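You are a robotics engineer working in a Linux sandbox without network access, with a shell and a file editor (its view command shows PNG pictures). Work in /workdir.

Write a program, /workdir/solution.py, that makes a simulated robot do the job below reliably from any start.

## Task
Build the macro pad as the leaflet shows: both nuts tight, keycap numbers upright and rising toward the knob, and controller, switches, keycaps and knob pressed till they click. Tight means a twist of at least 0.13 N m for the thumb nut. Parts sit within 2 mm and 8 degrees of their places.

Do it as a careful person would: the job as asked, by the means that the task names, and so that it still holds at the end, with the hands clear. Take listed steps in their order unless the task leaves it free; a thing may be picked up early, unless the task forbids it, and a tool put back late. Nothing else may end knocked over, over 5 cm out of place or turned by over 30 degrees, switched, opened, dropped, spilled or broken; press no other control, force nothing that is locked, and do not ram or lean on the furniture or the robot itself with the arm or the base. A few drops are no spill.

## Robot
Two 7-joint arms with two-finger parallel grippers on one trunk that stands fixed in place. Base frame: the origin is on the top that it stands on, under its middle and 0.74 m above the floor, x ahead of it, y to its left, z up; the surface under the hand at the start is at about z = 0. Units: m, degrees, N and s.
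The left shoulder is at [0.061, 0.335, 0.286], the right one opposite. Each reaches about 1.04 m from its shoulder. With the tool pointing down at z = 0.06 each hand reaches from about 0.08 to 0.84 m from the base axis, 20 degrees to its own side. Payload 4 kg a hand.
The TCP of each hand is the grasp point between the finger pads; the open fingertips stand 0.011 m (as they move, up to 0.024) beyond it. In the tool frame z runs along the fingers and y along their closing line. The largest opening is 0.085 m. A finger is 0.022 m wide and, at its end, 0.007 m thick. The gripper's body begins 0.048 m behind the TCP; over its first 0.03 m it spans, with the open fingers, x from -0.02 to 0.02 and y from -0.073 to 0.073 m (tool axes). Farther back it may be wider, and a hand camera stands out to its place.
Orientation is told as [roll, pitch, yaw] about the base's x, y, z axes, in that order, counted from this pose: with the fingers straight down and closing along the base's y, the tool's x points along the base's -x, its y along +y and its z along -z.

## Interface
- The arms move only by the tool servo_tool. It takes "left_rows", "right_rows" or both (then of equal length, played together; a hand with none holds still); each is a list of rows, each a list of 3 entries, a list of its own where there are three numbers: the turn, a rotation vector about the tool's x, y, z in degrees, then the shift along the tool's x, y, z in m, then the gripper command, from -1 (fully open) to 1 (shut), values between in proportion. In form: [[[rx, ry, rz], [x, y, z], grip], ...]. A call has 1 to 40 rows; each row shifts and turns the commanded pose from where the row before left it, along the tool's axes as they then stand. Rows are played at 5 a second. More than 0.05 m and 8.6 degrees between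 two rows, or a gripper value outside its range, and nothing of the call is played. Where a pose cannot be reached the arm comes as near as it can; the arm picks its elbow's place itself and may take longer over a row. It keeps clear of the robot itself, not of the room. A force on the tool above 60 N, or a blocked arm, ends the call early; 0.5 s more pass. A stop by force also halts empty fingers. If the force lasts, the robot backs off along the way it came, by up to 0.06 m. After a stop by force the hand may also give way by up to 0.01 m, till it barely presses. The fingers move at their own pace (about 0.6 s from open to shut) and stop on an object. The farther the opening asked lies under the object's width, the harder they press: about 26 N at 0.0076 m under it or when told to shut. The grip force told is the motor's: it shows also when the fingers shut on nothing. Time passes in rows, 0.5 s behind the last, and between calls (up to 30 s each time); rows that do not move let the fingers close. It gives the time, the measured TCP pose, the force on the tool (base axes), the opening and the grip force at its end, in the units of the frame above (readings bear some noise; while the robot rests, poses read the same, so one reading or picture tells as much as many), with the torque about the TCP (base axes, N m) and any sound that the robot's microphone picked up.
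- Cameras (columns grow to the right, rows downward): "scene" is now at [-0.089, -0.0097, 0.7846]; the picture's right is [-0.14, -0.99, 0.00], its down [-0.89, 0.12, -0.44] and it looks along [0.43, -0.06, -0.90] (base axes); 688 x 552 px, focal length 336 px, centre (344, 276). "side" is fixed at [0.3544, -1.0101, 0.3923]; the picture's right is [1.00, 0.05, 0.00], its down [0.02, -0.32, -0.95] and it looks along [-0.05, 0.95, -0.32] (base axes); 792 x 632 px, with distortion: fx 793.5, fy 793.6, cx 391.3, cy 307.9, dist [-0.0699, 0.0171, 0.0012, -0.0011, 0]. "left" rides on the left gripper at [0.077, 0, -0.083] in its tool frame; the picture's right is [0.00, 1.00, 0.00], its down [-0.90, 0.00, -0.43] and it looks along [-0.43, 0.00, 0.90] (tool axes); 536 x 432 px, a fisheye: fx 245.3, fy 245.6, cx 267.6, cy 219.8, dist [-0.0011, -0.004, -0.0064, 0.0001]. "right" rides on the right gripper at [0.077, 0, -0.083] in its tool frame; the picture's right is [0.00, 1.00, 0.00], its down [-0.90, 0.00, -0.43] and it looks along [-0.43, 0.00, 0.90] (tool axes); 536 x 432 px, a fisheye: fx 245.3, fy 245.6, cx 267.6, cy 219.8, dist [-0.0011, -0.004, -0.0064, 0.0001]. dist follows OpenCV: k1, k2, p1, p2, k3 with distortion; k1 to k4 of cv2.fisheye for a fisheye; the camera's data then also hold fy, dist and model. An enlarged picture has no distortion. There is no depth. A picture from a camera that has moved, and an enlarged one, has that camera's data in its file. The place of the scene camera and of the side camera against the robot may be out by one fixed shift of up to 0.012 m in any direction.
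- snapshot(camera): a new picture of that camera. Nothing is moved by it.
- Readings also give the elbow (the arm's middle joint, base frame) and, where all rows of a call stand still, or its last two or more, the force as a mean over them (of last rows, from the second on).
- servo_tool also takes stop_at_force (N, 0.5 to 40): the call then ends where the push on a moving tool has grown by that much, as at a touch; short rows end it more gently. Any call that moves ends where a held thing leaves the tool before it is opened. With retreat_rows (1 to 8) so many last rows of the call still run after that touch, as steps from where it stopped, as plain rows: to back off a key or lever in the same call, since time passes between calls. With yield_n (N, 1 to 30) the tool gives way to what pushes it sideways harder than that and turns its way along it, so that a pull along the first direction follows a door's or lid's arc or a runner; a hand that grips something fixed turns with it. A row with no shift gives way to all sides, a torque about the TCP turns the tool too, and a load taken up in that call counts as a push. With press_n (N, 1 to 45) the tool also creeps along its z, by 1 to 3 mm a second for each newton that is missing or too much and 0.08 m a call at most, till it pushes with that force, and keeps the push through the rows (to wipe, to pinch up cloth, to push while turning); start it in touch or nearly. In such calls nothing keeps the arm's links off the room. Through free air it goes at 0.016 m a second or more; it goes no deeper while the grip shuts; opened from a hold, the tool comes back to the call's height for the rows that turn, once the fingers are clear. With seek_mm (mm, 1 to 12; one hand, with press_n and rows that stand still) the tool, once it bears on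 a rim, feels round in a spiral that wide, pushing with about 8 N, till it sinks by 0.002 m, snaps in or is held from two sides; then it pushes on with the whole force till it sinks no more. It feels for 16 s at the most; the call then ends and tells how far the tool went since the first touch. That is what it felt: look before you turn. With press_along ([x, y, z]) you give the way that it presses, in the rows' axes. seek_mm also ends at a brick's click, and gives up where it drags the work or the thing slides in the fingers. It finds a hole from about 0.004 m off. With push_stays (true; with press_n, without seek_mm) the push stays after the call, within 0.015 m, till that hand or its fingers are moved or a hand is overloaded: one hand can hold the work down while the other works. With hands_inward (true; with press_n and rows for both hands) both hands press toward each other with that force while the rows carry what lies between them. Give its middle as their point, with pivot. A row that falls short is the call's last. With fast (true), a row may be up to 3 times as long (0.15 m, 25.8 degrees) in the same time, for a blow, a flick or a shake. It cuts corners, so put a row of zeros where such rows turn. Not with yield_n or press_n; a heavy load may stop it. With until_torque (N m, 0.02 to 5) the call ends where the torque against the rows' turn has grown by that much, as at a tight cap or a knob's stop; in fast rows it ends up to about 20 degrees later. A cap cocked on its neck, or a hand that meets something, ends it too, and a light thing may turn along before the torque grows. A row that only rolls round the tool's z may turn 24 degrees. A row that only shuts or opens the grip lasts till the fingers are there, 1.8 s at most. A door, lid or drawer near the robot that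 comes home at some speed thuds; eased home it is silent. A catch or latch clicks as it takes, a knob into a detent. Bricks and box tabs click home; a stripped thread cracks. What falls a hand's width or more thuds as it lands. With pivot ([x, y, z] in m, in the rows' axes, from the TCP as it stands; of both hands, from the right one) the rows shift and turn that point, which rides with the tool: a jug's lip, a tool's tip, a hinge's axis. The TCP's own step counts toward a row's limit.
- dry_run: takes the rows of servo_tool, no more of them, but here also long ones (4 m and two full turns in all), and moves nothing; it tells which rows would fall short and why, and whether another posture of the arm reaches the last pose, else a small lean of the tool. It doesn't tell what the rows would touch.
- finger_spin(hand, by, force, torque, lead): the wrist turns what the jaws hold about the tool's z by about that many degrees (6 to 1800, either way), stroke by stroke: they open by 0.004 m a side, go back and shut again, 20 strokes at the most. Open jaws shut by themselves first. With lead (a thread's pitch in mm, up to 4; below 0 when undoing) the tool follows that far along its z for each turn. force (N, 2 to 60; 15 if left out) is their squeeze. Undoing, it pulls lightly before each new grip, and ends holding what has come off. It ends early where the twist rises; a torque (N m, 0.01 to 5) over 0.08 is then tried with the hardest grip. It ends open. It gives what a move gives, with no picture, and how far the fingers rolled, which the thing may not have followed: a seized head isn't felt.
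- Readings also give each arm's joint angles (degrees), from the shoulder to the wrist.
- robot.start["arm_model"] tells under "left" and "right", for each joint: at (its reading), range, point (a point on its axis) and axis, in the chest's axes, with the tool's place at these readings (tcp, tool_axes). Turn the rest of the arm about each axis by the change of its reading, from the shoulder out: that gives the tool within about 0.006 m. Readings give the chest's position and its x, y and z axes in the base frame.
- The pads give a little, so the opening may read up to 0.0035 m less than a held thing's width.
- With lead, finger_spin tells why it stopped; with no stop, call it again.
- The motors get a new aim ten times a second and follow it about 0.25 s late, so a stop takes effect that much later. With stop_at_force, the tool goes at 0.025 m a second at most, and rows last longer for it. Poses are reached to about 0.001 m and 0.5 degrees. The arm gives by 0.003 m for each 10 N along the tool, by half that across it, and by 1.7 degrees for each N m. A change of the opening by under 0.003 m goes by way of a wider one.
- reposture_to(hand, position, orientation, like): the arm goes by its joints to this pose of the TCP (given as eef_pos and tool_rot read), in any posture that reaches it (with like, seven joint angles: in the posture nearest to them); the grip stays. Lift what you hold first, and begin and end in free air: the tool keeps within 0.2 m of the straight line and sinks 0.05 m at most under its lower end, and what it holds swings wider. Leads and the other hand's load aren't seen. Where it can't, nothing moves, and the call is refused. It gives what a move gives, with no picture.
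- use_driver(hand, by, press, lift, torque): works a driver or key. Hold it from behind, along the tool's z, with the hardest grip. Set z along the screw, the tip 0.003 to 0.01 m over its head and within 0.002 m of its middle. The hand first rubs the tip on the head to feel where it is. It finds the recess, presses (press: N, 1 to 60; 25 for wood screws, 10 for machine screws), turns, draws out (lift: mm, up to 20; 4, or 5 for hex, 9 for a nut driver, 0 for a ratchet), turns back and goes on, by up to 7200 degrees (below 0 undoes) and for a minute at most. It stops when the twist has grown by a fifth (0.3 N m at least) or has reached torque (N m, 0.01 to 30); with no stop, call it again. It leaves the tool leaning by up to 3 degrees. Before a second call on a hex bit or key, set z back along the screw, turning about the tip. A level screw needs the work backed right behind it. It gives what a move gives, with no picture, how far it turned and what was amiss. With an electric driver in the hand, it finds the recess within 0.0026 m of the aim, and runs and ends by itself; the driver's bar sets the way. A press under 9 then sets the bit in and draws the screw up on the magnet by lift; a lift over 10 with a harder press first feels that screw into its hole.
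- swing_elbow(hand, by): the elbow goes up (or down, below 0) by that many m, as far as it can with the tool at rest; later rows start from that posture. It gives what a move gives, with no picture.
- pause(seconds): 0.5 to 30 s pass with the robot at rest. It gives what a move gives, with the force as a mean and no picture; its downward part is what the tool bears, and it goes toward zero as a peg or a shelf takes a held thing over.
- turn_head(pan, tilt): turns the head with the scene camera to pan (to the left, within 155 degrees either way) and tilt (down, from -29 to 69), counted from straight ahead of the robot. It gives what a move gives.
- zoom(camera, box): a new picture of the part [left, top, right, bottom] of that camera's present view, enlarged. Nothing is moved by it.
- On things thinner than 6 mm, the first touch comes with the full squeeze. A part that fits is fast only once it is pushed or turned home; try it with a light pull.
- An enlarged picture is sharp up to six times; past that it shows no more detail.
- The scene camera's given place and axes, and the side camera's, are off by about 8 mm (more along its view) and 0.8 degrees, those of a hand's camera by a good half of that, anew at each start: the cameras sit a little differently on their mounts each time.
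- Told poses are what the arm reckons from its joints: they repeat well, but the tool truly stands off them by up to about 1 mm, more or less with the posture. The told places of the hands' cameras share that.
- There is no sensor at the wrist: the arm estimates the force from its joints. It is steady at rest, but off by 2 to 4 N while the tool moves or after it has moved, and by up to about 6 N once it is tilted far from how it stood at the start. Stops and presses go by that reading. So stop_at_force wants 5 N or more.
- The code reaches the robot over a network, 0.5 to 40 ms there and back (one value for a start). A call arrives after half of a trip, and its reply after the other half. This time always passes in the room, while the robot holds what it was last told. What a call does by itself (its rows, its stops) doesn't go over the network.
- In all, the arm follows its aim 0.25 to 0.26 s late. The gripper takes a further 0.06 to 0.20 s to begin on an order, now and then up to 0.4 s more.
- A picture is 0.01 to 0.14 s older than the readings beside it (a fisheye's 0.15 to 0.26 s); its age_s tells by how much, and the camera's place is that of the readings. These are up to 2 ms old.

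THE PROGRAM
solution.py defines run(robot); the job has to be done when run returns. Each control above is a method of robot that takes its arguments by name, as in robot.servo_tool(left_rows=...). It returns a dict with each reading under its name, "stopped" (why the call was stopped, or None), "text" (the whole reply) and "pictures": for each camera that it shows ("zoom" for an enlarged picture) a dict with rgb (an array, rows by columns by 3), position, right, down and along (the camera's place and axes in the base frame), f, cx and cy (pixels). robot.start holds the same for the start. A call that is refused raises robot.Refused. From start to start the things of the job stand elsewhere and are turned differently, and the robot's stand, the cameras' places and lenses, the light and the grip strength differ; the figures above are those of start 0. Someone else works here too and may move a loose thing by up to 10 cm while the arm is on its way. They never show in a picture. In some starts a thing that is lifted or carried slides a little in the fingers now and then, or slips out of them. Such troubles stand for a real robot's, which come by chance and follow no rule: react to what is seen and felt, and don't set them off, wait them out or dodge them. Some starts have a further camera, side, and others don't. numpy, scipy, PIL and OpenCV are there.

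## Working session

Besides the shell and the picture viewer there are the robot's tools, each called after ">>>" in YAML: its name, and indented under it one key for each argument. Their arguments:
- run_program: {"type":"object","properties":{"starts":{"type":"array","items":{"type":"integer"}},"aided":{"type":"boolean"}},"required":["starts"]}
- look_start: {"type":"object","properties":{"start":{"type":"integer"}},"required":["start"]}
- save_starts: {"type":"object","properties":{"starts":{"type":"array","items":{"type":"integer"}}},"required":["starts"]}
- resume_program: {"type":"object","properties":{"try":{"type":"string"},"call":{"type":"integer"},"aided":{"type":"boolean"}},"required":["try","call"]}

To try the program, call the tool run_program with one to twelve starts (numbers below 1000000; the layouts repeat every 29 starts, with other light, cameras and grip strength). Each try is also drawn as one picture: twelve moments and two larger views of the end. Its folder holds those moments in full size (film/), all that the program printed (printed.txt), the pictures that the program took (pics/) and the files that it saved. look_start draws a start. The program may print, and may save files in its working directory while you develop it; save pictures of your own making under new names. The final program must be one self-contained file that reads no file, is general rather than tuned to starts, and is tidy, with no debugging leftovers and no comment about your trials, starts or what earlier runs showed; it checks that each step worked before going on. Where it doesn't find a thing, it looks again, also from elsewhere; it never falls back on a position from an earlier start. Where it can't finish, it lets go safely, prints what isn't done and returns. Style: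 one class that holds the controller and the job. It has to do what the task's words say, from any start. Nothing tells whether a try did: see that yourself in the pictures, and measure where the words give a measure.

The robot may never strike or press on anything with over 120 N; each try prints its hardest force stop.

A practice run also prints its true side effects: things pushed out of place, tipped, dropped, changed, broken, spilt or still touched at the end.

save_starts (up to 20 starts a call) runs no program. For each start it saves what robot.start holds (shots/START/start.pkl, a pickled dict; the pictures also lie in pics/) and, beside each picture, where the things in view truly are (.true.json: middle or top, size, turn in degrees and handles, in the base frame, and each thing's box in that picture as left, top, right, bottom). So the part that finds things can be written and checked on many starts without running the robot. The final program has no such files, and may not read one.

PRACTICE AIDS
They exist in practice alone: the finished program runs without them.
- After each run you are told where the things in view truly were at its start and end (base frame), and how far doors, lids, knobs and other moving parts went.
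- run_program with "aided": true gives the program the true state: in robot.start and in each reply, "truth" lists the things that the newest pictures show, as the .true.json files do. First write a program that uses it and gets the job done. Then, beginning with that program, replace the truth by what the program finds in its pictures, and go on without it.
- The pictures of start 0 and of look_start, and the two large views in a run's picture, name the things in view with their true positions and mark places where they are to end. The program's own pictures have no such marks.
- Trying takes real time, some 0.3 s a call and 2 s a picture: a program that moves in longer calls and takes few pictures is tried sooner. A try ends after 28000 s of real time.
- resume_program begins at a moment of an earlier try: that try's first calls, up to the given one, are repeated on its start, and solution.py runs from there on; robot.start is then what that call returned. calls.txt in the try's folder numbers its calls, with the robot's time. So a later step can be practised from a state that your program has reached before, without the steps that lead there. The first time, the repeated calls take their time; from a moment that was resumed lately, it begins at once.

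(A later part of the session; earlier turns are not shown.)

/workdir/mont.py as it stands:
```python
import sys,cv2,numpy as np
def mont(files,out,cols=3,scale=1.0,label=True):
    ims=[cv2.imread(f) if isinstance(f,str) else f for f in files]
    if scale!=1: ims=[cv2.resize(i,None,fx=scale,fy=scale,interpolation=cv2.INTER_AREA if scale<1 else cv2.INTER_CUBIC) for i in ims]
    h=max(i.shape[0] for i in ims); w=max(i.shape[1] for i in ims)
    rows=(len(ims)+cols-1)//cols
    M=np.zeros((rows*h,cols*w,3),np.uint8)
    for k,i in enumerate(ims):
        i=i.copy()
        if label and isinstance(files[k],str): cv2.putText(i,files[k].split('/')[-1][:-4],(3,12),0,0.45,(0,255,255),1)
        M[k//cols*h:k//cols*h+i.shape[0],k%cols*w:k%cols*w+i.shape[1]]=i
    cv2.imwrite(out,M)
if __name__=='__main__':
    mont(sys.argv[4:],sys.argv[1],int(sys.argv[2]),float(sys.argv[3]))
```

View /workdir/pics/a.png

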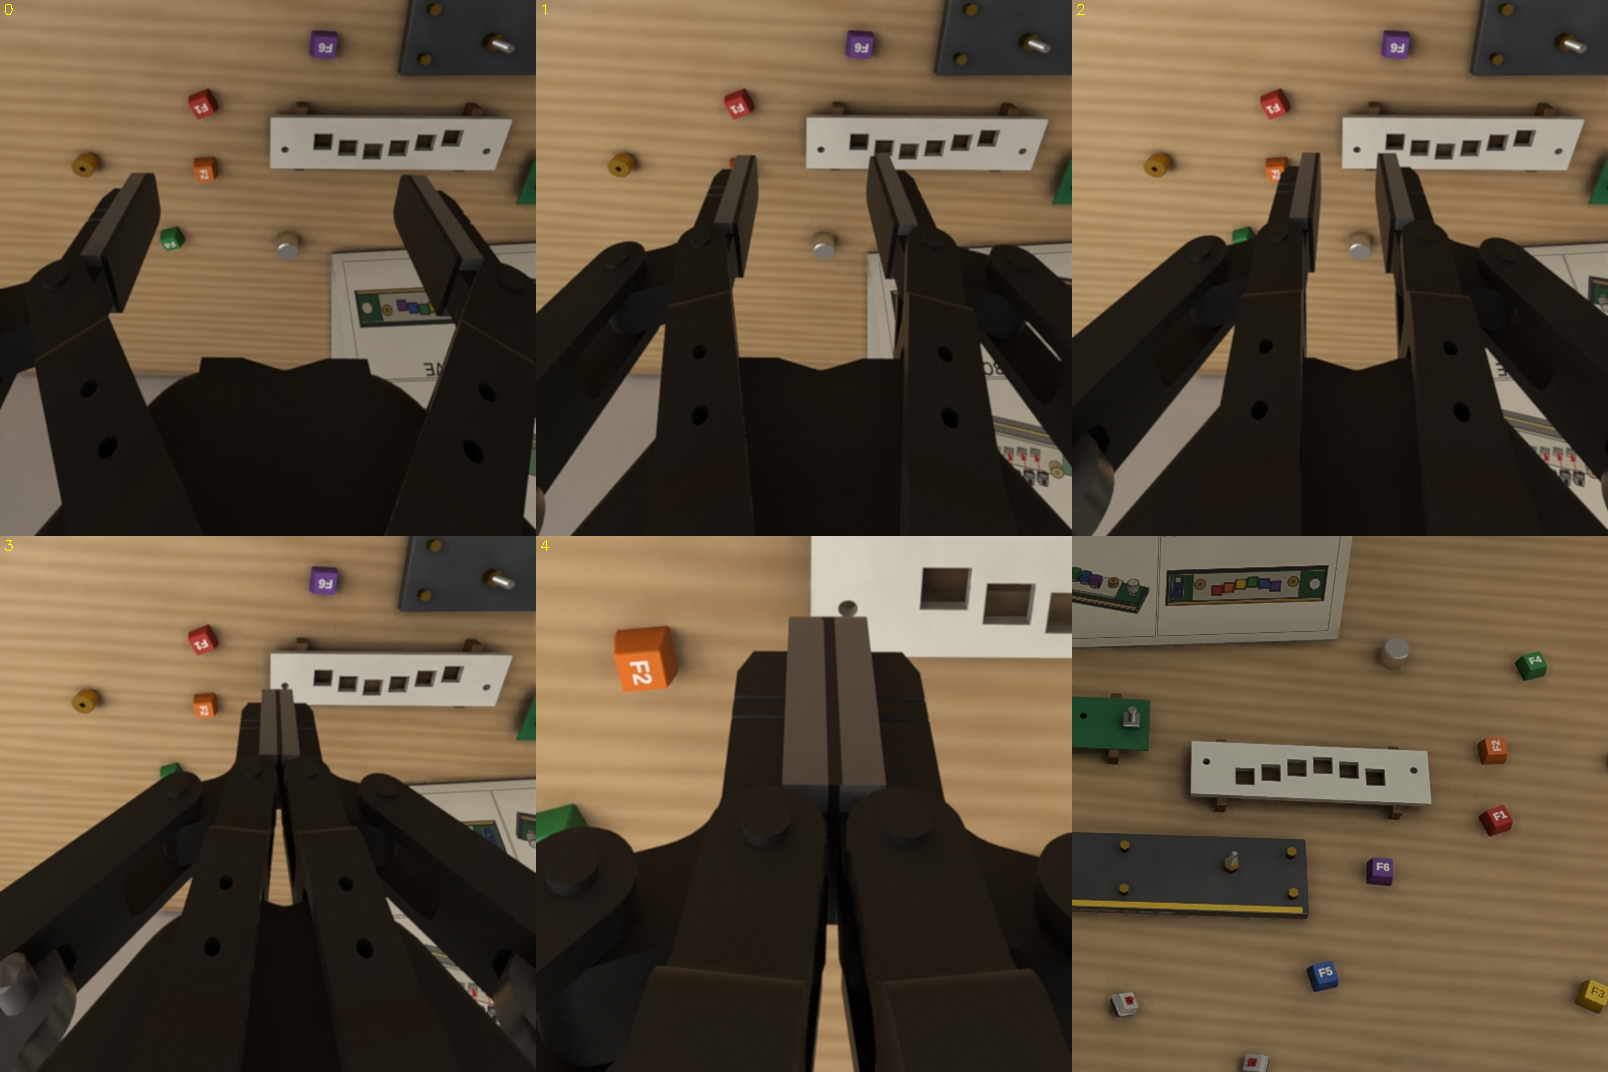

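View /workdir/pics/b.png

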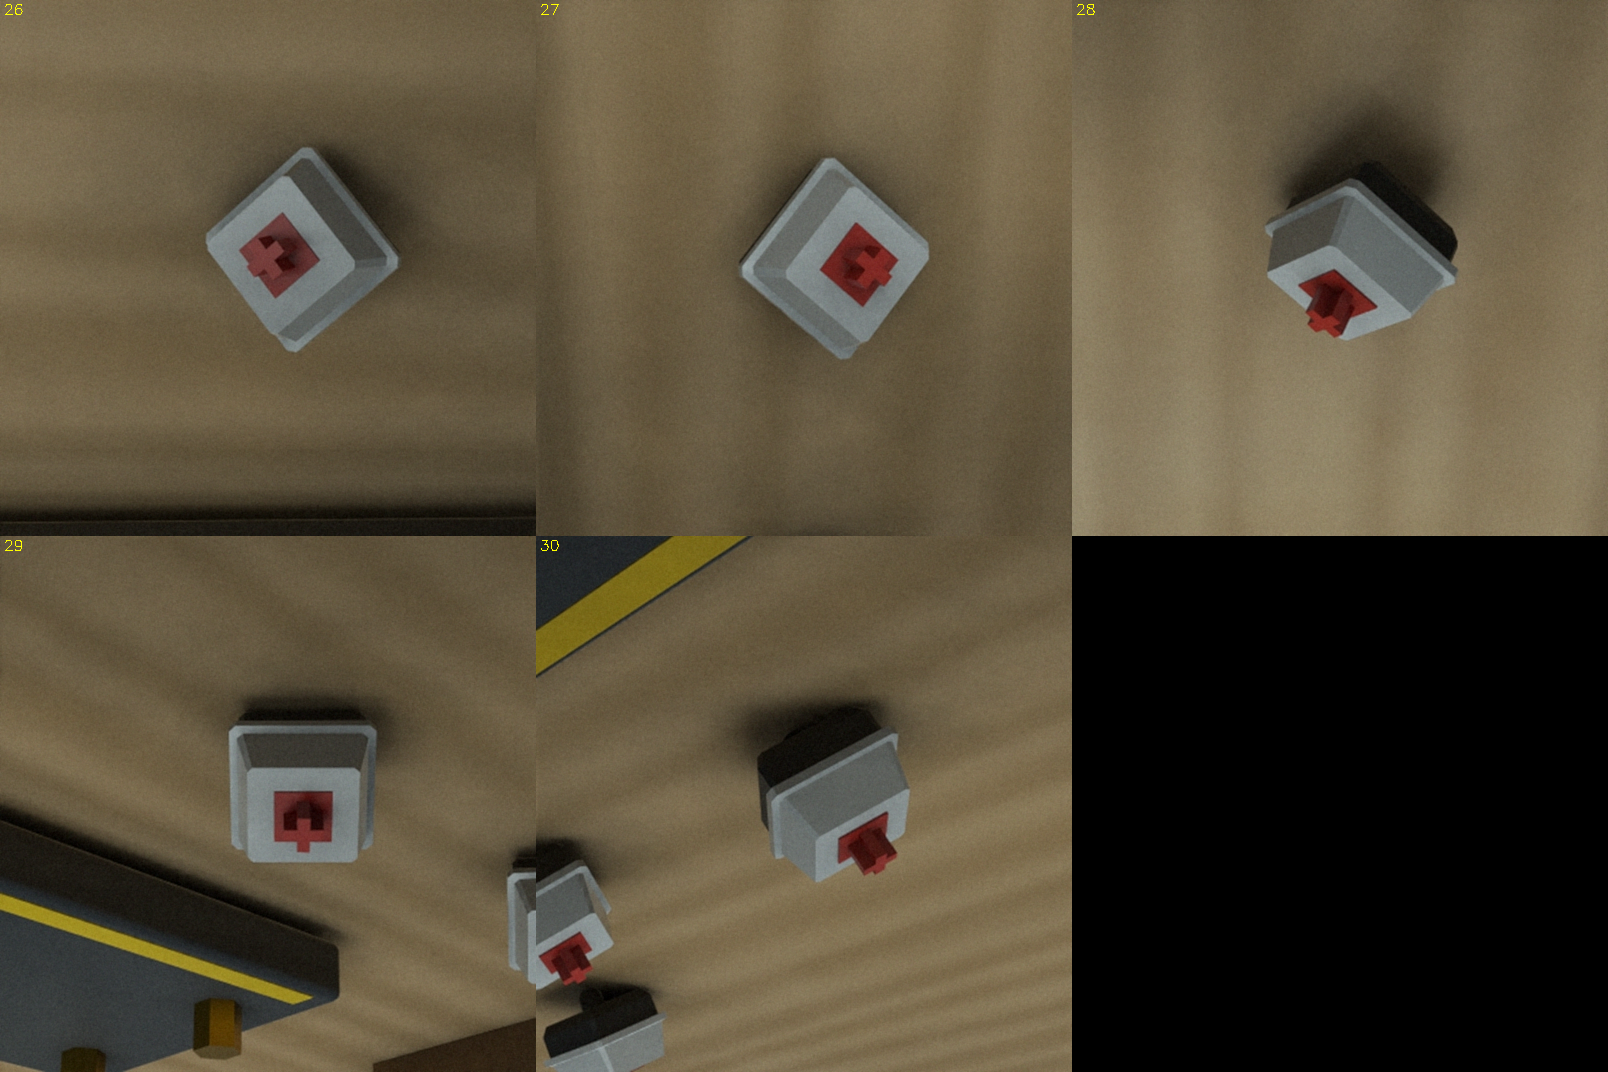

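```bash
cd /workdir; cat > dev/meas.py <<'EOF'
import pickle,cv2,numpy as np,sys
sys.path.insert(0,'/workdir')
from mont import mont
from scipy.spatial.transform import Rotation as Rot
def proj(pic,P):
    R=np.array([pic['right'],pic['down'],pic['along']]); d=(P-pic['position'])@R.T
    return d[...,:2]/d[...,2:]*pic['f']+[pic['cx'],pic['cy']]
def rect(pic,c,yaw,z,w,h,res,grid=0.01):
    xs=np.arange(-w/2,w/2,res); ys=np.arange(h/2,-h/2,-res)
    X,Y=np.meshgrid(xs,ys); a=np.radians(yaw)
    P=np.stack([c[0]+X*np.cos(a)-Y*np.sin(a),c[1]+X*np.sin(a)+Y*np.cos(a),X*0+z],-1)
    uv=proj(pic,P).astype(np.float32)-0.5
    im=cv2.remap(pic['rgb'][:,:,::-1].copy(),uv[...,0],uv[...,1],cv2.INTER_CUBIC)
    im=np.clip(im*1.5,0,255).astype(np.uint8)
    for x in np.arange(-int(w/2/grid),int(w/2/grid)+1)*grid:
        u=int(round((x+w/2)/res)); cv2.line(im,(u,0),(u,8),(0,255,255)); cv2.putText(im,f'{x*1000:.0f}',(u-8,20),0,0.35,(0,255,255))
    for y in np.arange(-int(h/2/grid),int(h/2/grid)+1)*grid:
        v=int(round((h/2-y)/res)); cv2.line(im,(0,v),(8,v),(0,255,255)); cv2.putText(im,f'{y*1000:.0f}',(10,v+4),0,0.35,(0,255,255))
    return im
EOF
python3 - <<'EOF'
import sys; sys.path.insert(0,'/workdir/dev')
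from meas import *
S=pickle.load(open('dev/s2.pkl','rb'))
a=[rect(S[16],[0.269,-0.031],-89,0.009,0.3,0.08,0.0002),rect(S[40],[0.39,0.079],-90,0.0136,0.3,0.07,0.0002),rect(S[18],[0.353,-0.165],-90,0.017,0.3,0.07,0.0002)]
cv2.imwrite('pics/a.png',np.vstack(a))
def im(i): 
    a=np.clip(S[i]['rgb'][:,:,::-1]*1.4,0,255).astype(np.uint8).copy(); cv2.putText(a,str(i),(3,14),0,0.5,(0,255,255),1); return a
mont([im(i) for i in (25,31,32,34,37,38)],'pics/b.png',3)
EOF
```

```text
(no output)
```

View /workdir/pics/a.png

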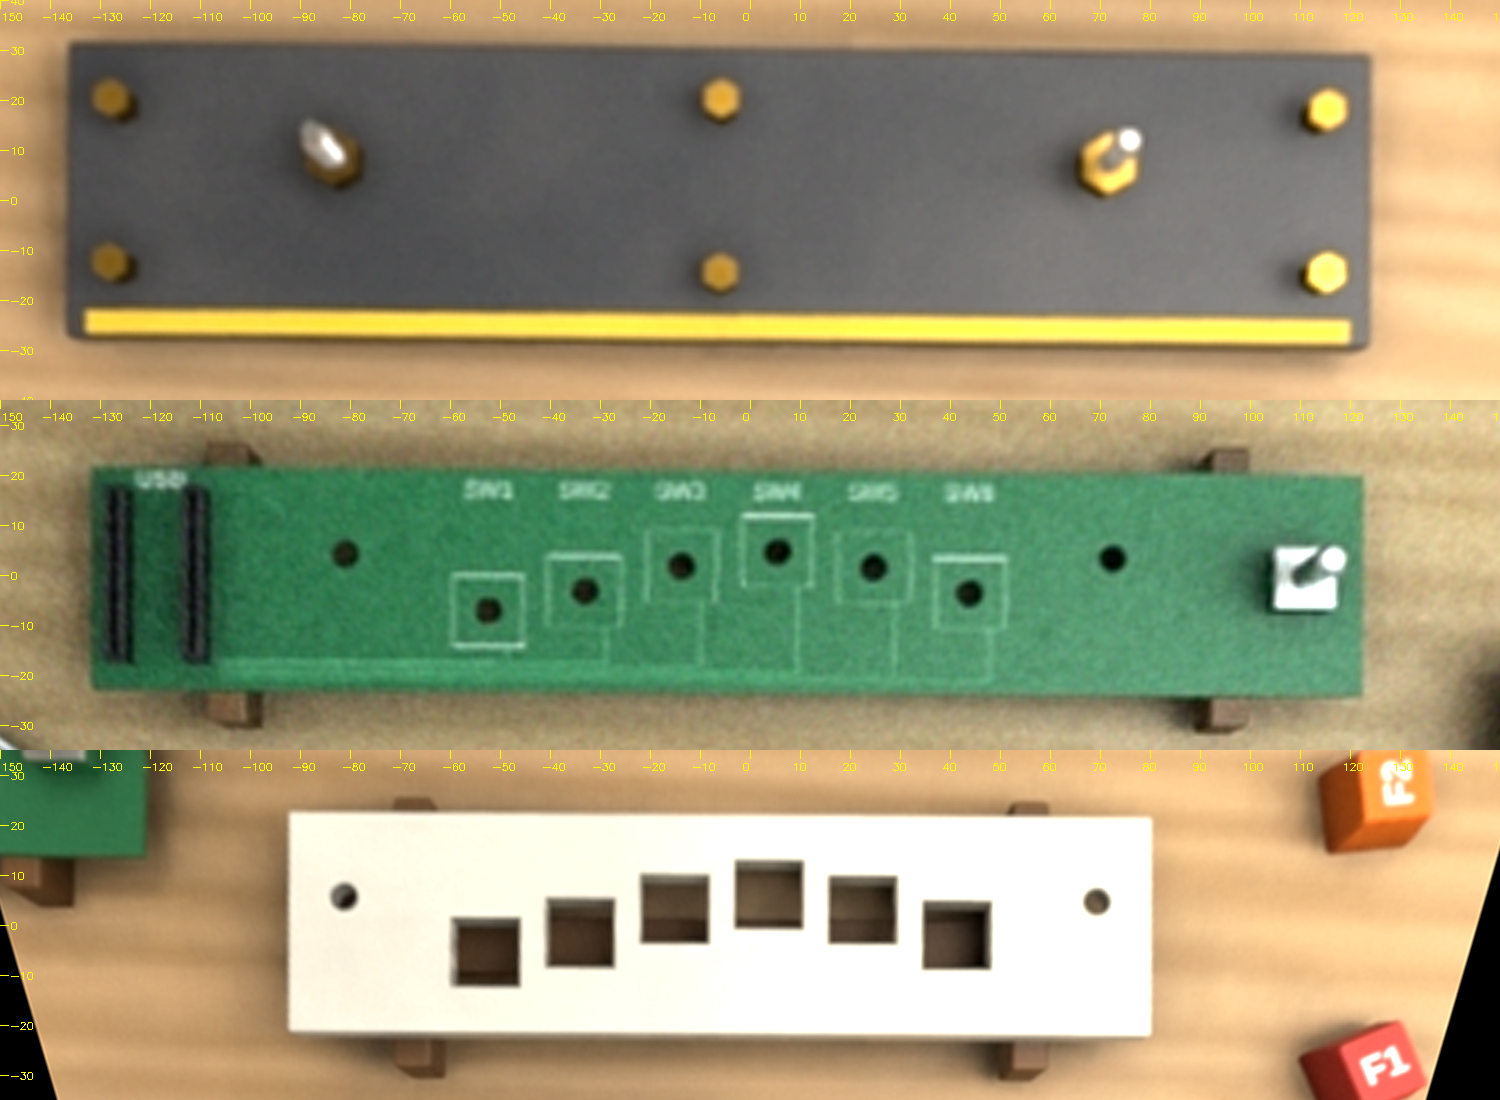

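View /workdir/pics/b.png

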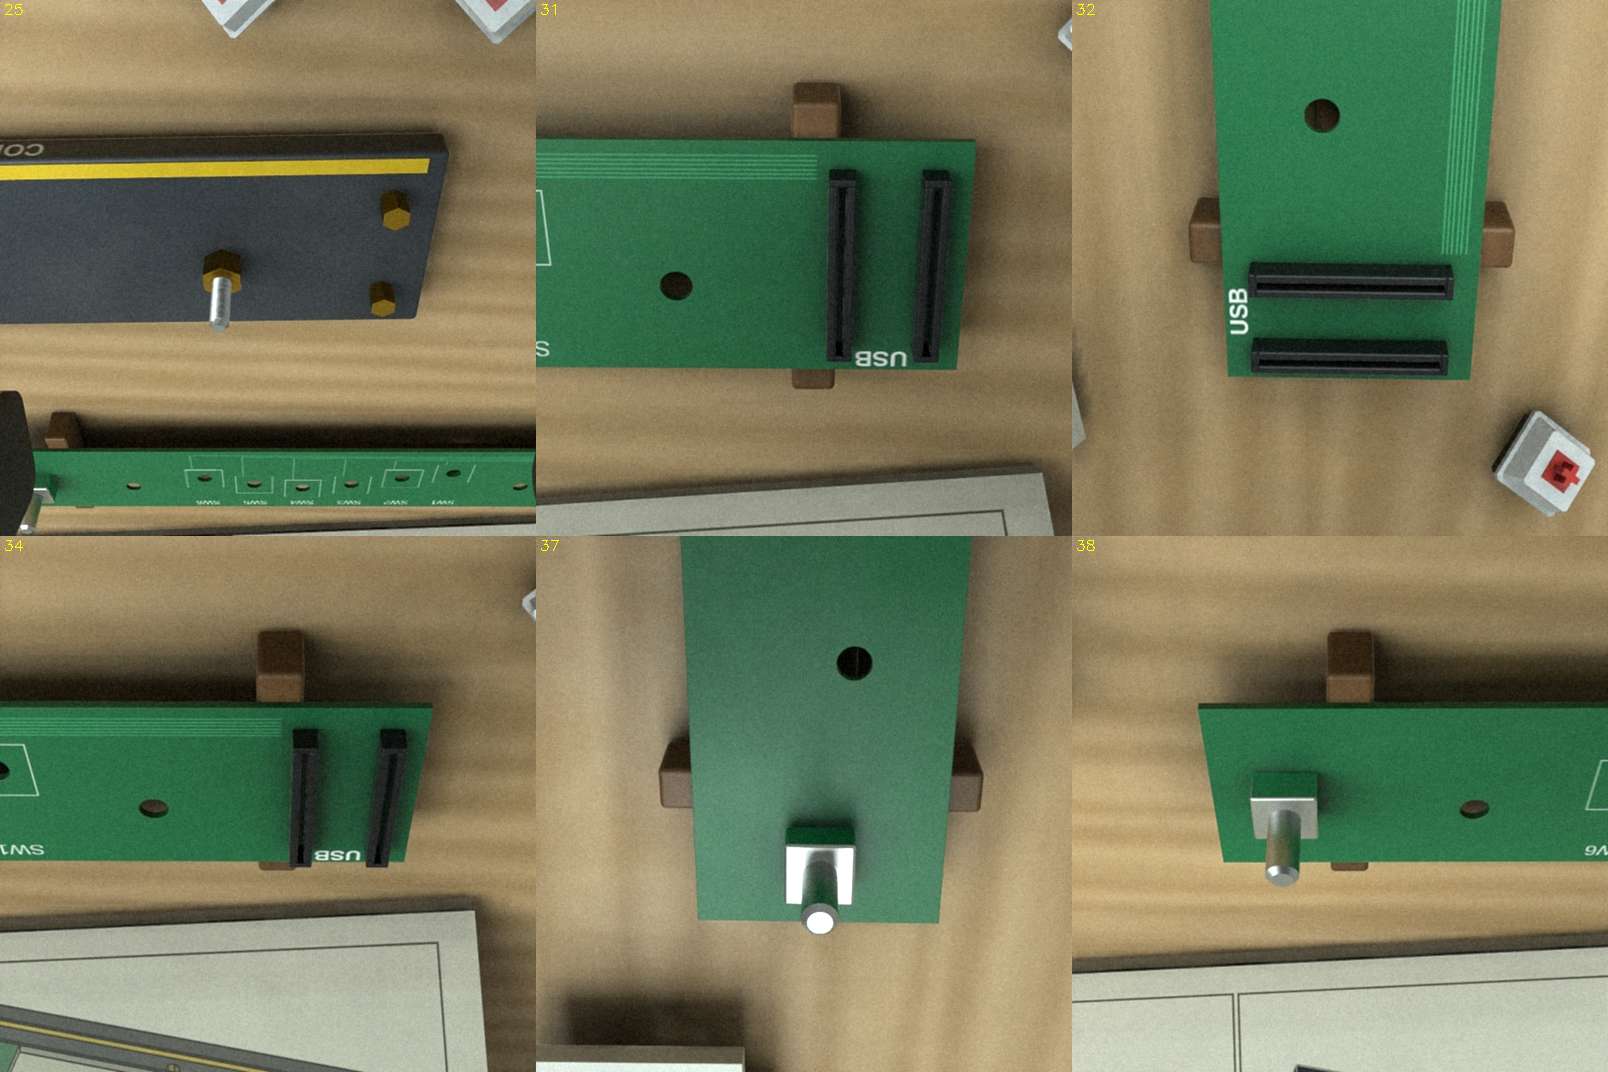

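```bash
cd /workdir; mkdir -p src; cat > src/p0_head.py <<'EOF'
"""Builds the macro pad: board, plate, nuts, controller, switches, keycaps and knob, in that order.

Every part is found by its colour, measured by fitting an edge model to hand camera pictures,
measured again in the fingers, and led to its seat by what the same camera sees of the seat.
Lengths are in m, but the shapes of the parts are written in mm.
"""
import itertools
from types import SimpleNamespace as Record

import cv2
import numpy as np
from scipy.spatial import ConvexHull
from scipy.spatial.transform import Rotation

MM = 0.001
UP = np.array([0.0, 0.0, 1.0])


# ---------------------------------------------------------------- poses (4 x 4 matrices)

def shift(x=0.0, y=0.0, z=0.0):
    pose = np.eye(4)
    pose[:3, 3] = x, y, z
    return pose


def turn(axis, degrees):
    i, j = {"x": (1, 2), "y": (2, 0), "z": (0, 1)}[axis]
    c, s = np.cos(np.radians(degrees)), np.sin(np.radians(degrees))
    pose = np.eye(4)
    pose[i, i], pose[i, j], pose[j, i], pose[j, j] = c, -s, s, c
    return pose


def frame(axes, origin):
    pose = np.eye(4)
    pose[:3, :3], pose[:3, 3] = axes, origin
    return pose


def inverse(pose):
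    return frame(pose[:3, :3].T, -pose[:3, :3].T @ pose[:3, 3])


def apply(pose, points):
    return np.asarray(points) @ pose[:3, :3].T + pose[:3, 3]


def moved(pose, step):
    """The pose shifted by step[:3] and turned about its own origin by the rotation vector step[3:]."""
    return frame(Rotation.from_rotvec(step[3:]).as_matrix() @ pose[:3, :3], pose[:3, 3] + step[:3])


def difference(pose, other):
    """The step that takes `other` to `pose`."""
    return np.r_[pose[:3, 3] - other[:3, 3], Rotation.from_matrix(pose[:3, :3] @ other[:3, :3].T).as_rotvec()]


def raised(pose, height):
    return shift(z=height) @ pose


def distance(pose, other):
    return float(np.linalg.norm(pose[:3, 3] - other[:3, 3]))


def angle(pose, other):
    return float(np.degrees(np.arccos(np.clip((np.sum(pose[:3, :3] * other[:3, :3]) - 1) / 2, -1, 1))))


def tilt(pose):
    return float(np.degrees(np.arccos(np.clip(pose[2, 2], -1, 1))))


def heading(pose):
    return float(np.degrees(np.arctan2(pose[1, 0], pose[0, 0])))


def unit(vectors):
    return vectors / np.maximum(np.linalg.norm(vectors, axis=-1, keepdims=True), 1e-12)

EOF
cat > src/p1_shapes.py <<'EOF'

# ---------------------------------------------------------------- edge models

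def oblong(half_x, half_y, cut=0.0, at=(0, 0)):
    """Counterclockwise outline of a rectangle, with its corners cut off if asked."""
    x, y = half_x, half_y
    half = [(x, -y + cut), (x, y - cut), (x - cut, y), (-x + cut, y)] if cut else [(x, -y), (x, y)]
    return np.vstack([half, np.negative(half)]) + at


def ring(radius, at=(0, 0), sides=24, start=0.0):
    angles = np.radians(start) + np.arange(sides) * 2 * np.pi / sides
    return radius * np.c_[np.cos(angles), np.sin(angles)] + at


def solid(lower, z0, z1, upper=None, edges="bst", rounded=False):
    """A convex body between two outlines; `edges` names those that show: bottom, side, top."""
    low = np.c_[lower, np.full(len(lower), z0)] * MM
    high = np.c_[lower if upper is None else upper, np.full(len(lower), z1)] * MM
    low_next, high_next = np.roll(low, -1, 0), np.roll(high, -1, 0)
    sides = unit(np.cross(low_next - low, high - low))
    tops = np.tile(UP, (len(low), 1))
    kinds = {"b": (low, low_next, sides, -tops, False), "t": (high, high_next, sides, tops, False),
             "s": (low, high, sides, np.roll(sides, 1, 0), rounded)}
    planes = np.vstack([np.c_[sides, -np.sum(sides * low, 1)], [0, 0, 1, -z1 * MM], [0, 0, -1, z0 * MM]])
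    return Record(lines=[kinds[kind] for kind in edges], planes=planes, corners=np.vstack([low, high]))


def mark(outline, z, facing=1):
    """An outline drawn on a flat face, or the rim of a hole in it."""
    points = np.c_[outline, np.full(len(outline), z)] * MM
    normals = np.tile(UP * facing, (len(points), 1))
    return Record(lines=[(points, np.roll(points, -1, 0), normals, normals, False)], planes=None, corners=None)


def edge_model(pieces, spacing):
    """Points along the pieces' edges, each with its direction and the normals of the faces beside it."""
    rows = []
    for piece in pieces:
        for starts, ends, firsts, seconds, rounded in piece.lines:
            for start, end, first, second in zip(starts, ends, firsts, seconds):
                count = max(1, int(np.linalg.norm(end - start) / (spacing * MM) + 0.37))
                share = (np.arange(count)[:, None] + 0.5) / count
                rest = np.r_[unit(end - start), first, second, rounded]
                rows.append(np.c_[start + share * (end - start), np.tile(rest, (count, 1))])
    rows = np.vstack(rows) if rows else np.zeros((0, 13))
    bodies = [piece for piece in pieces if piece.planes is not None]
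    return Record(points=rows[:, :3], along=rows[:, 3:6], first=rows[:, 6:9], second=rows[:, 9:12],
                  rounded=rows[:, 12] > 0, planes=np.vstack([body.planes for body in bodies]),
                  starts=np.cumsum([0] + [len(body.planes) for body in bodies[:-1]]),
                  corners=np.vstack([body.corners for body in bodies]))


def hidden(model, points, eye):
    """Which points the model's bodies hide from the eye (all in the model's frame)."""
    outside = points @ model.planes[:, :3].T + model.planes[:, 3] + 0.04 * MM
    rate = (eye - points) @ model.planes[:, :3].T
    crossing = -outside / np.where(np.abs(rate) < 1e-12, 1e-12, rate)
    enter = np.maximum.reduceat(np.where(rate < 0, crossing, 0.0), model.starts, axis=1)
    leave = np.minimum.reduceat(np.where(rate >= 0, crossing, 1.0), model.starts, axis=1)
    return (enter < leave).any(1)

EOF
cat > src/p3_vision.py <<'EOF'

# ---------------------------------------------------------------- pictures and model fitting

def make_view(picture, pose=None):
    """A pinhole picture with its camera pose (x right, y down, z along) and its log colours."""
    if pose is None:
        pose = camera_pose(picture)
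    rgb = np.ascontiguousarray(picture["rgb"][:, :, :3])
    tone = np.log(cv2.GaussianBlur(rgb.astype(np.float32), (0, 0), 0.9) + 25)
    return Record(rgb=rgb, tone=tone, pose=pose, f=picture["f"], covers=[],
                  centre=np.array([picture["cx"], picture["cy"]]) - 0.5, size=np.array(rgb.shape[1::-1]))


def camera_pose(picture):
    axes = np.array([picture["right"], picture["down"], picture["along"]], float).T
    return frame(Rotation.from_matrix(axes).as_matrix(), picture["position"])


def project(view, points):
    seen = apply(inverse(view.pose), points)
    return seen[..., :2] / np.maximum(seen[..., 2:], 1e-3) * view.f + view.centre


def on_level(view, pixels, z):
    """Where the pixels' rays meet the level plane at height z."""
    flat = (np.asarray(pixels, float) - view.centre) / view.f
    rays = np.concatenate([flat, np.ones_like(flat[..., :1])], -1) @ view.pose[:3, :3].T
    return view.pose[:3, 3] + rays * (z - view.pose[2, 3]) / np.minimum(rays[..., 2:], -0.05)


def sample(image, pixels):
    pixels = pixels.astype(np.float32)
    return cv2.remap(image, pixels[..., 0], pixels[..., 1], cv2.INTER_LINEAR, borderMode=cv2.BORDER_REPLICATE)


def visible_edges(model, pose, view, most=700):
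    """The edge points that the view should show: their indices, pixels and normals in the picture."""
    eye = apply(inverse(pose), view.pose[:3, 3])
    sight = unit(eye - model.points)
    first, second = np.sum(sight * model.first, 1), np.sum(sight * model.second, 1)
    shown = np.where(model.rounded, first * second < 0, np.maximum(first, second) > 0.03)
    pixels = project(view, apply(pose, model.points))
    shown &= ((pixels > 4) & (pixels < view.size - 5)).all(1) & (np.abs(np.sum(sight * model.along, 1)) < 0.97)
    index = np.flatnonzero(shown)
    index = index[np.linspace(0, len(index) - 1, min(len(index), most)).astype(int)]
    index = index[~hidden(model, model.points[index], eye)]
    for cover, place in view.covers:
        back = inverse(place)
        index = index[~hidden(cover, apply(back @ pose, model.points[index]), apply(back, view.pose[:3, 3]))]
    ahead = project(view, apply(pose, model.points[index] + 0.1 * MM * model.along[index]))
    along = unit(ahead - pixels[index])
    return index, pixels[index], np.c_[-along[:, 1], along[:, 0]]


def nearest_edges(view, pixels, normals, reach):
    """For each point the offset along its normal to the likeliest edge in the picture, and its clearness."""
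    steps = np.arange(-int(2.5 * reach) - 3, int(2.5 * reach) + 4)
    line = pixels[:, None] + steps[None, :, None] * normals[:, None]
    side = 1.5 * np.c_[normals[:, 1], -normals[:, 0]][:, None]
    profile = sum(sample(view.tone, line + k * side) for k in (-1, 0, 1)) / 3
    slope = np.linalg.norm(profile[:, 2:] - profile[:, :-2], axis=2) / 2
    before, peak, after = slope[:, :-2], slope[:, 1:-1], slope[:, 2:]
    offset = steps[2:-2] + np.clip((after - before) / (2 * np.maximum(2 * peak - before - after, 1e-6)), -0.5, 0.5)
    clear = np.where((peak >= before) & (peak > after), peak ** 2 / (peak ** 2 + 0.045 ** 2), 0.0)
    best = np.argmax(clear * np.exp(-0.5 * (offset / reach) ** 2), axis=1)
    rows = np.arange(len(pixels))
    return offset[rows, best], clear[rows, best]


def edge_terms(model, pose, view, reach):
    """Offsets to the picture's edges, their weights, and how they change with a step of the pose."""
    index, pixels, normals = visible_edges(model, pose, view)
    if not len(index):
        return np.zeros(0), np.zeros(0), np.zeros((0, 6)), np.zeros((0, 3))
    offset, clear = nearest_edges(view, pixels, normals, reach)
    points = apply(pose, model.points[index])
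    seen = apply(inverse(view.pose), points)
    slope = np.c_[normals, -np.sum(normals * seen[:, :2], 1) / seen[:, 2]] * view.f / seen[:, 2:]
    slope = slope @ view.pose[:3, :3].T
    weight = clear * np.exp(-0.5 * (offset / reach) ** 2)
    return offset, weight, np.c_[slope, np.cross(points - pose[:3, 3], slope)], points


def fit(model, pose, views, leeway, reaches=(8, 5, 3, 2, 1.3), prior=None):
    """Pulls the model onto the views' edges. `leeway` is the spread about the prior: 3 in mm, 3 in degrees."""
    prior = pose if prior is None else prior
    stiffness = np.diag(np.r_[np.multiply(leeway[:3], MM), np.radians(leeway[3:])] ** -2.0)
    for reach in reaches:
        for _ in range(4):
            matrix, pull = stiffness.copy(), stiffness @ difference(prior, pose)
            for view in views:
                offset, weight, slopes, _ = edge_terms(model, pose, view, reach)
                weight = weight / (4 * reach ** 2)
                matrix += slopes.T @ (slopes * weight[:, None])
                pull += slopes.T @ (offset * weight)
            step = np.linalg.solve(matrix, pull)
            pose = moved(pose, step)
            if np.abs(step[:3]).max() < 0.01 * MM * reach and np.abs(step[3:]).max() < 0.0005 * reach:
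                break
    return pose


def match(model, pose, views):
    """The share of the model's visible edges that the views bear out."""
    weights = np.concatenate([edge_terms(model, pose, view, 1.5)[1] for view in views])
    return float(weights.sum() / max(len(weights), 40))

EOF
cat > dev/lib.py <<'EOF'
import sys,glob,pickle
sys.path.insert(0,'/workdir')
from mont import mont
for _f in sorted(glob.glob('/workdir/src/p[0-4]_*.py')): exec(compile(open(_f).read(),_f,'exec'))
np.set_printoptions(precision=3,suppress=True,linewidth=170)
def draw(view,items,scale=1,gain=1.3,crop=None):
    im=np.clip(view.rgb[:,:,::-1]*gain,0,255).astype(np.uint8)
    im=cv2.resize(im,None,fx=scale,fy=scale,interpolation=cv2.INTER_CUBIC)
    for model,pose in items:
        idx,px,n=visible_edges(model,pose,view,3000)
        if not len(idx): continue
        o,c=nearest_edges(view,px,n,1.5); w=c*np.exp(-0.5*(o/1.5)**2)
        for p,k in zip(px,w):
            q=(p+0.5)*scale-0.5
            cv2.circle(im,(int(round(q[0]*8)),int(round(q[1]*8))),6,(255,255,0) if k>0.4 else (255,0,255),-1,cv2.LINE_AA,3)
    if crop is not None:
        c=((project(view,items[0][1][:3,3]))*scale).astype(int); c=np.clip(c,crop//2,np.array(im.shape[1::-1])-crop//2)
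        im=im[c[1]-crop//2:c[1]+crop//2,c[0]-crop//2:c[0]+crop//2]
    return im
def pp(T): return f"[{T[0,3]*1000:.2f} {T[1,3]*1000:.2f} {T[2,3]*1000:.2f}] yaw {heading(T):.2f} tilt {tilt(T):.2f}"
def bundle(build,dims,free,pose,pics,cams,fitcam=False,reaches=(12,8,5,3,2,1.5,1.2),vs=(0.3,0.03),lee=(50,50,50,50,50,50),dsig=1.0,covers=None):
    """joint fit: pose, dims, camera offsets (cams[hand] 4x4 in camera frame), per-view wobble"""
    views=[make_view(p) for p in pics]; told=[v.pose.copy() for v in views]
    if covers:
        for v,p in zip(views,pics): v.covers=covers(p)
    hands=['left','right']; nv=len(views); nd=len(free); N=6+nd+12+6*nv
    wob=np.zeros((nv,6)); d0=dict(dims); dims=dict(dims); pose0=pose.copy()
    for reach in reaches:
        for it in range(4):
            m=build(dims); dm=[]
            for k in free:
                for eps in (1e-4,-1e-4):
                    m2=build({**dims,k:dims[k]+eps})
                    if m2.points.shape==m.points.shape: break
                dm.append((m2.points-m.points)/eps)
            H=np.zeros((N,N)); g=np.zeros(N)
            pr=np.r_[np.array(lee[:3])*MM,np.radians(lee[3:]),[dsig]*nd,([5e-3]*3+[0.01]*3 if fitcam else [1e-8]*6)*2,([vs[0]*MM]*3+[np.radians(vs[1])]*3)*nv]**-2.0
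            cur=np.r_[difference(pose,pose0),[dims[k]-d0[k] for k in free],difference(cams['left'],np.eye(4)),difference(cams['right'],np.eye(4)),wob.ravel()]
            if not fitcam: cur[6+nd:18+nd]=0
            H+=np.diag(pr); g-=pr*cur; sc=[]
            for i,(v,p) in enumerate(zip(views,pics)):
                v.pose=moved(told[i]@cams[p['hand']],wob[i])
                idx,_,_=visible_edges(m,pose,v)
                o,w,J,P=edge_terms(m,pose,v,reach); sc.append(w.mean()); w=w/(4*reach**2)
                A=np.zeros((len(o),N)); A[:,:6]=J
                for j in range(nd): A[:,6+j]=np.sum(J[:,:3]*(dm[j][idx]@pose[:3,:3].T),1)
                Jc=-np.c_[J[:,:3],np.cross(P-v.pose[:3,3],J[:,:3])]
                A[:,18+nd+6*i:24+nd+6*i]=Jc
                R=told[i][:3,:3]; k=6+nd+6*hands.index(p['hand'])
                A[:,k:k+3]=Jc[:,:3]@R; A[:,k+3:k+6]=Jc[:,3:]@R
                H+=A.T@(A*w[:,None]); g+=A.T@(o*w)
            x=np.linalg.solve(H,g); pose=moved(pose,x[:6])
            for j,k in enumerate(free): dims[k]+=x[6+j]
            for j,h in enumerate(hands): cams[h]=moved(cams[h],x[6+nd+6*j:12+nd+6*j])
            wob+=x[18+nd:].reshape(nv,6)
    sd=np.sqrt(np.diag(np.linalg.inv(H)))
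    print('pose',pp(pose),'scores',np.array(sc))
    print('  '.join(f"{k}={dims[k]:.2f}({sd[6+j]:.2f})" for j,k in enumerate(free)))
    if fitcam:
        for h in hands: d=difference(cams[h],np.eye(4)); print(h,d[:3]*1000,np.degrees(d[3:]))
    print('wobble mm',np.abs(wob[:,:3]).max(0)*1000)
    return pose,dims,views,build(dims)
EOF
cat > dev/m1.py <<'EOF'
exec(open('/workdir/dev/lib.py').read())
S=pickle.load(open('dev/s2.pkl','rb'))
def plate(d):
    ps=[solid(oblong(d['L'],d['W']),0,d['T'])]
    for i in range(6): ps.append(mark(oblong(d['h'],d['h'],at=(d['x0']+d['p']*i,d[f'y{i}'])),d['T']))
    for s in (-1,1): ps.append(mark(ring(d['r'],(s*d['sx'],d['sy']),16),d['T']))
    return edge_model(ps,1.5)
def base(d):
    ps=[solid(oblong(d['L'],d['W'],0.8),0,d['T'],edges='t'),mark(oblong(d['sl'],d['sw'],at=(0,d['sy'])),d['T'])]
    for x,y in [(-d['px'],d['py1']),(-d['px'],d['py2']),(d['px'],d['py1']),(d['px'],d['py2']),(0,d['py3']),(0,d['py4'])]:
        ps.append(solid(ring(d['pr'],(x,y),6,30),d['T'],d['H']))
    for s in (-1,1):
        at=(s*d['ux'],d['uy'])
        ps+=[solid(ring(d['hr'],at,6,30),d['T'],d['H']),solid(ring(d['ur'],at,16),d['H'],d['U'],edges='s',rounded=True)]
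    return edge_model(ps,1.0)
cams={'left':np.eye(4),'right':np.eye(4)}
D=dict(L=131,W=30,T=8,sl=127,sw=2.5,sy=-25.5,px=119,py1=18,py2=-14,py3=19,py4=-15,pr=4,H=16,ux=76,uy=6,hr=6,ur=2,U=33)
pics=[s for s in S if s['name']=='base']
T0=shift(.269,-.031,0)@turn('z',-89)
m=base(D)
for i in range(2):
  T,D1,views,m=bundle(base,D,[],T0,pics,cams,True,reaches=(30,20,12,8,5),lee=(.5,.5,.1,.01,.01,.3))
T,D1,views,m=bundle(base,D,[k for k in D if k not in ('U','L')],T0,pics,cams,True,lee=(.5,.5,.1,.01,.01,.3))
pickle.dump(cams,open('dev/cams2.pkl','wb'))
mont([draw(views[i],[(m,T)]) for i in (0,1,4,5,8,10)],'pics/a.png',3)
EOF
python3 dev/m1.py
```

```text
pose [268.11 -30.69 0.04] yaw -89.35 tilt 0.00 scores [0.884 0.806 0.852 0.82  0.873 0.926 0.908 0.873 0.814 0.839 0.878]

left [-2.084  0.532  4.946] [ 0.083 -0.196  0.303]
right [-2.981 -2.368 -1.287] [-0.163 -0.33  -0.333]
wobble mm [0.573 0.355 0.39 ]
pose [268.11 -30.69 0.04] yaw -89.35 tilt 0.00 scores [0.884 0.806 0.852 0.82  0.873 0.926 0.908 0.873 0.814 0.839 0.878]

left [-2.094  0.557  4.952] [ 0.091 -0.193  0.303]
right [-2.984 -2.368 -1.285] [-0.163 -0.329 -0.331]
wobble mm [0.574 0.355 0.39 ]
pose [269.43 -30.71 0.03] yaw -89.35 tilt 0.00 scores [0.904 0.837 0.879 0.845 0.878 0.856 0.862 0.907 0.881 0.791 0.904]
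W=29.51(0.05)  T=10.02(0.52)  sl=126.64(0.12)  sw=2.23(0.02)  sy=-27.27(0.05)  px=119.34(0.05)  py1=15.86(0.06)  py2=-16.60(0.06)  py3=16.78(0.15)  py4=-17.40(0.15)  pr=3.57(0.03)  H=17.01(0.53)  ux=75.65(0.09)  uy=4.71(0.04)  hr=5.62(0.04)  ur=2.57(0.04)
left [-1.273 -0.312  2.581] [-0.489 -0.476  0.047]
right [-2.952 -2.703 -3.89 ] [-0.507 -0.37  -0.216]
wobble mm [0.588 0.543 0.391]
```

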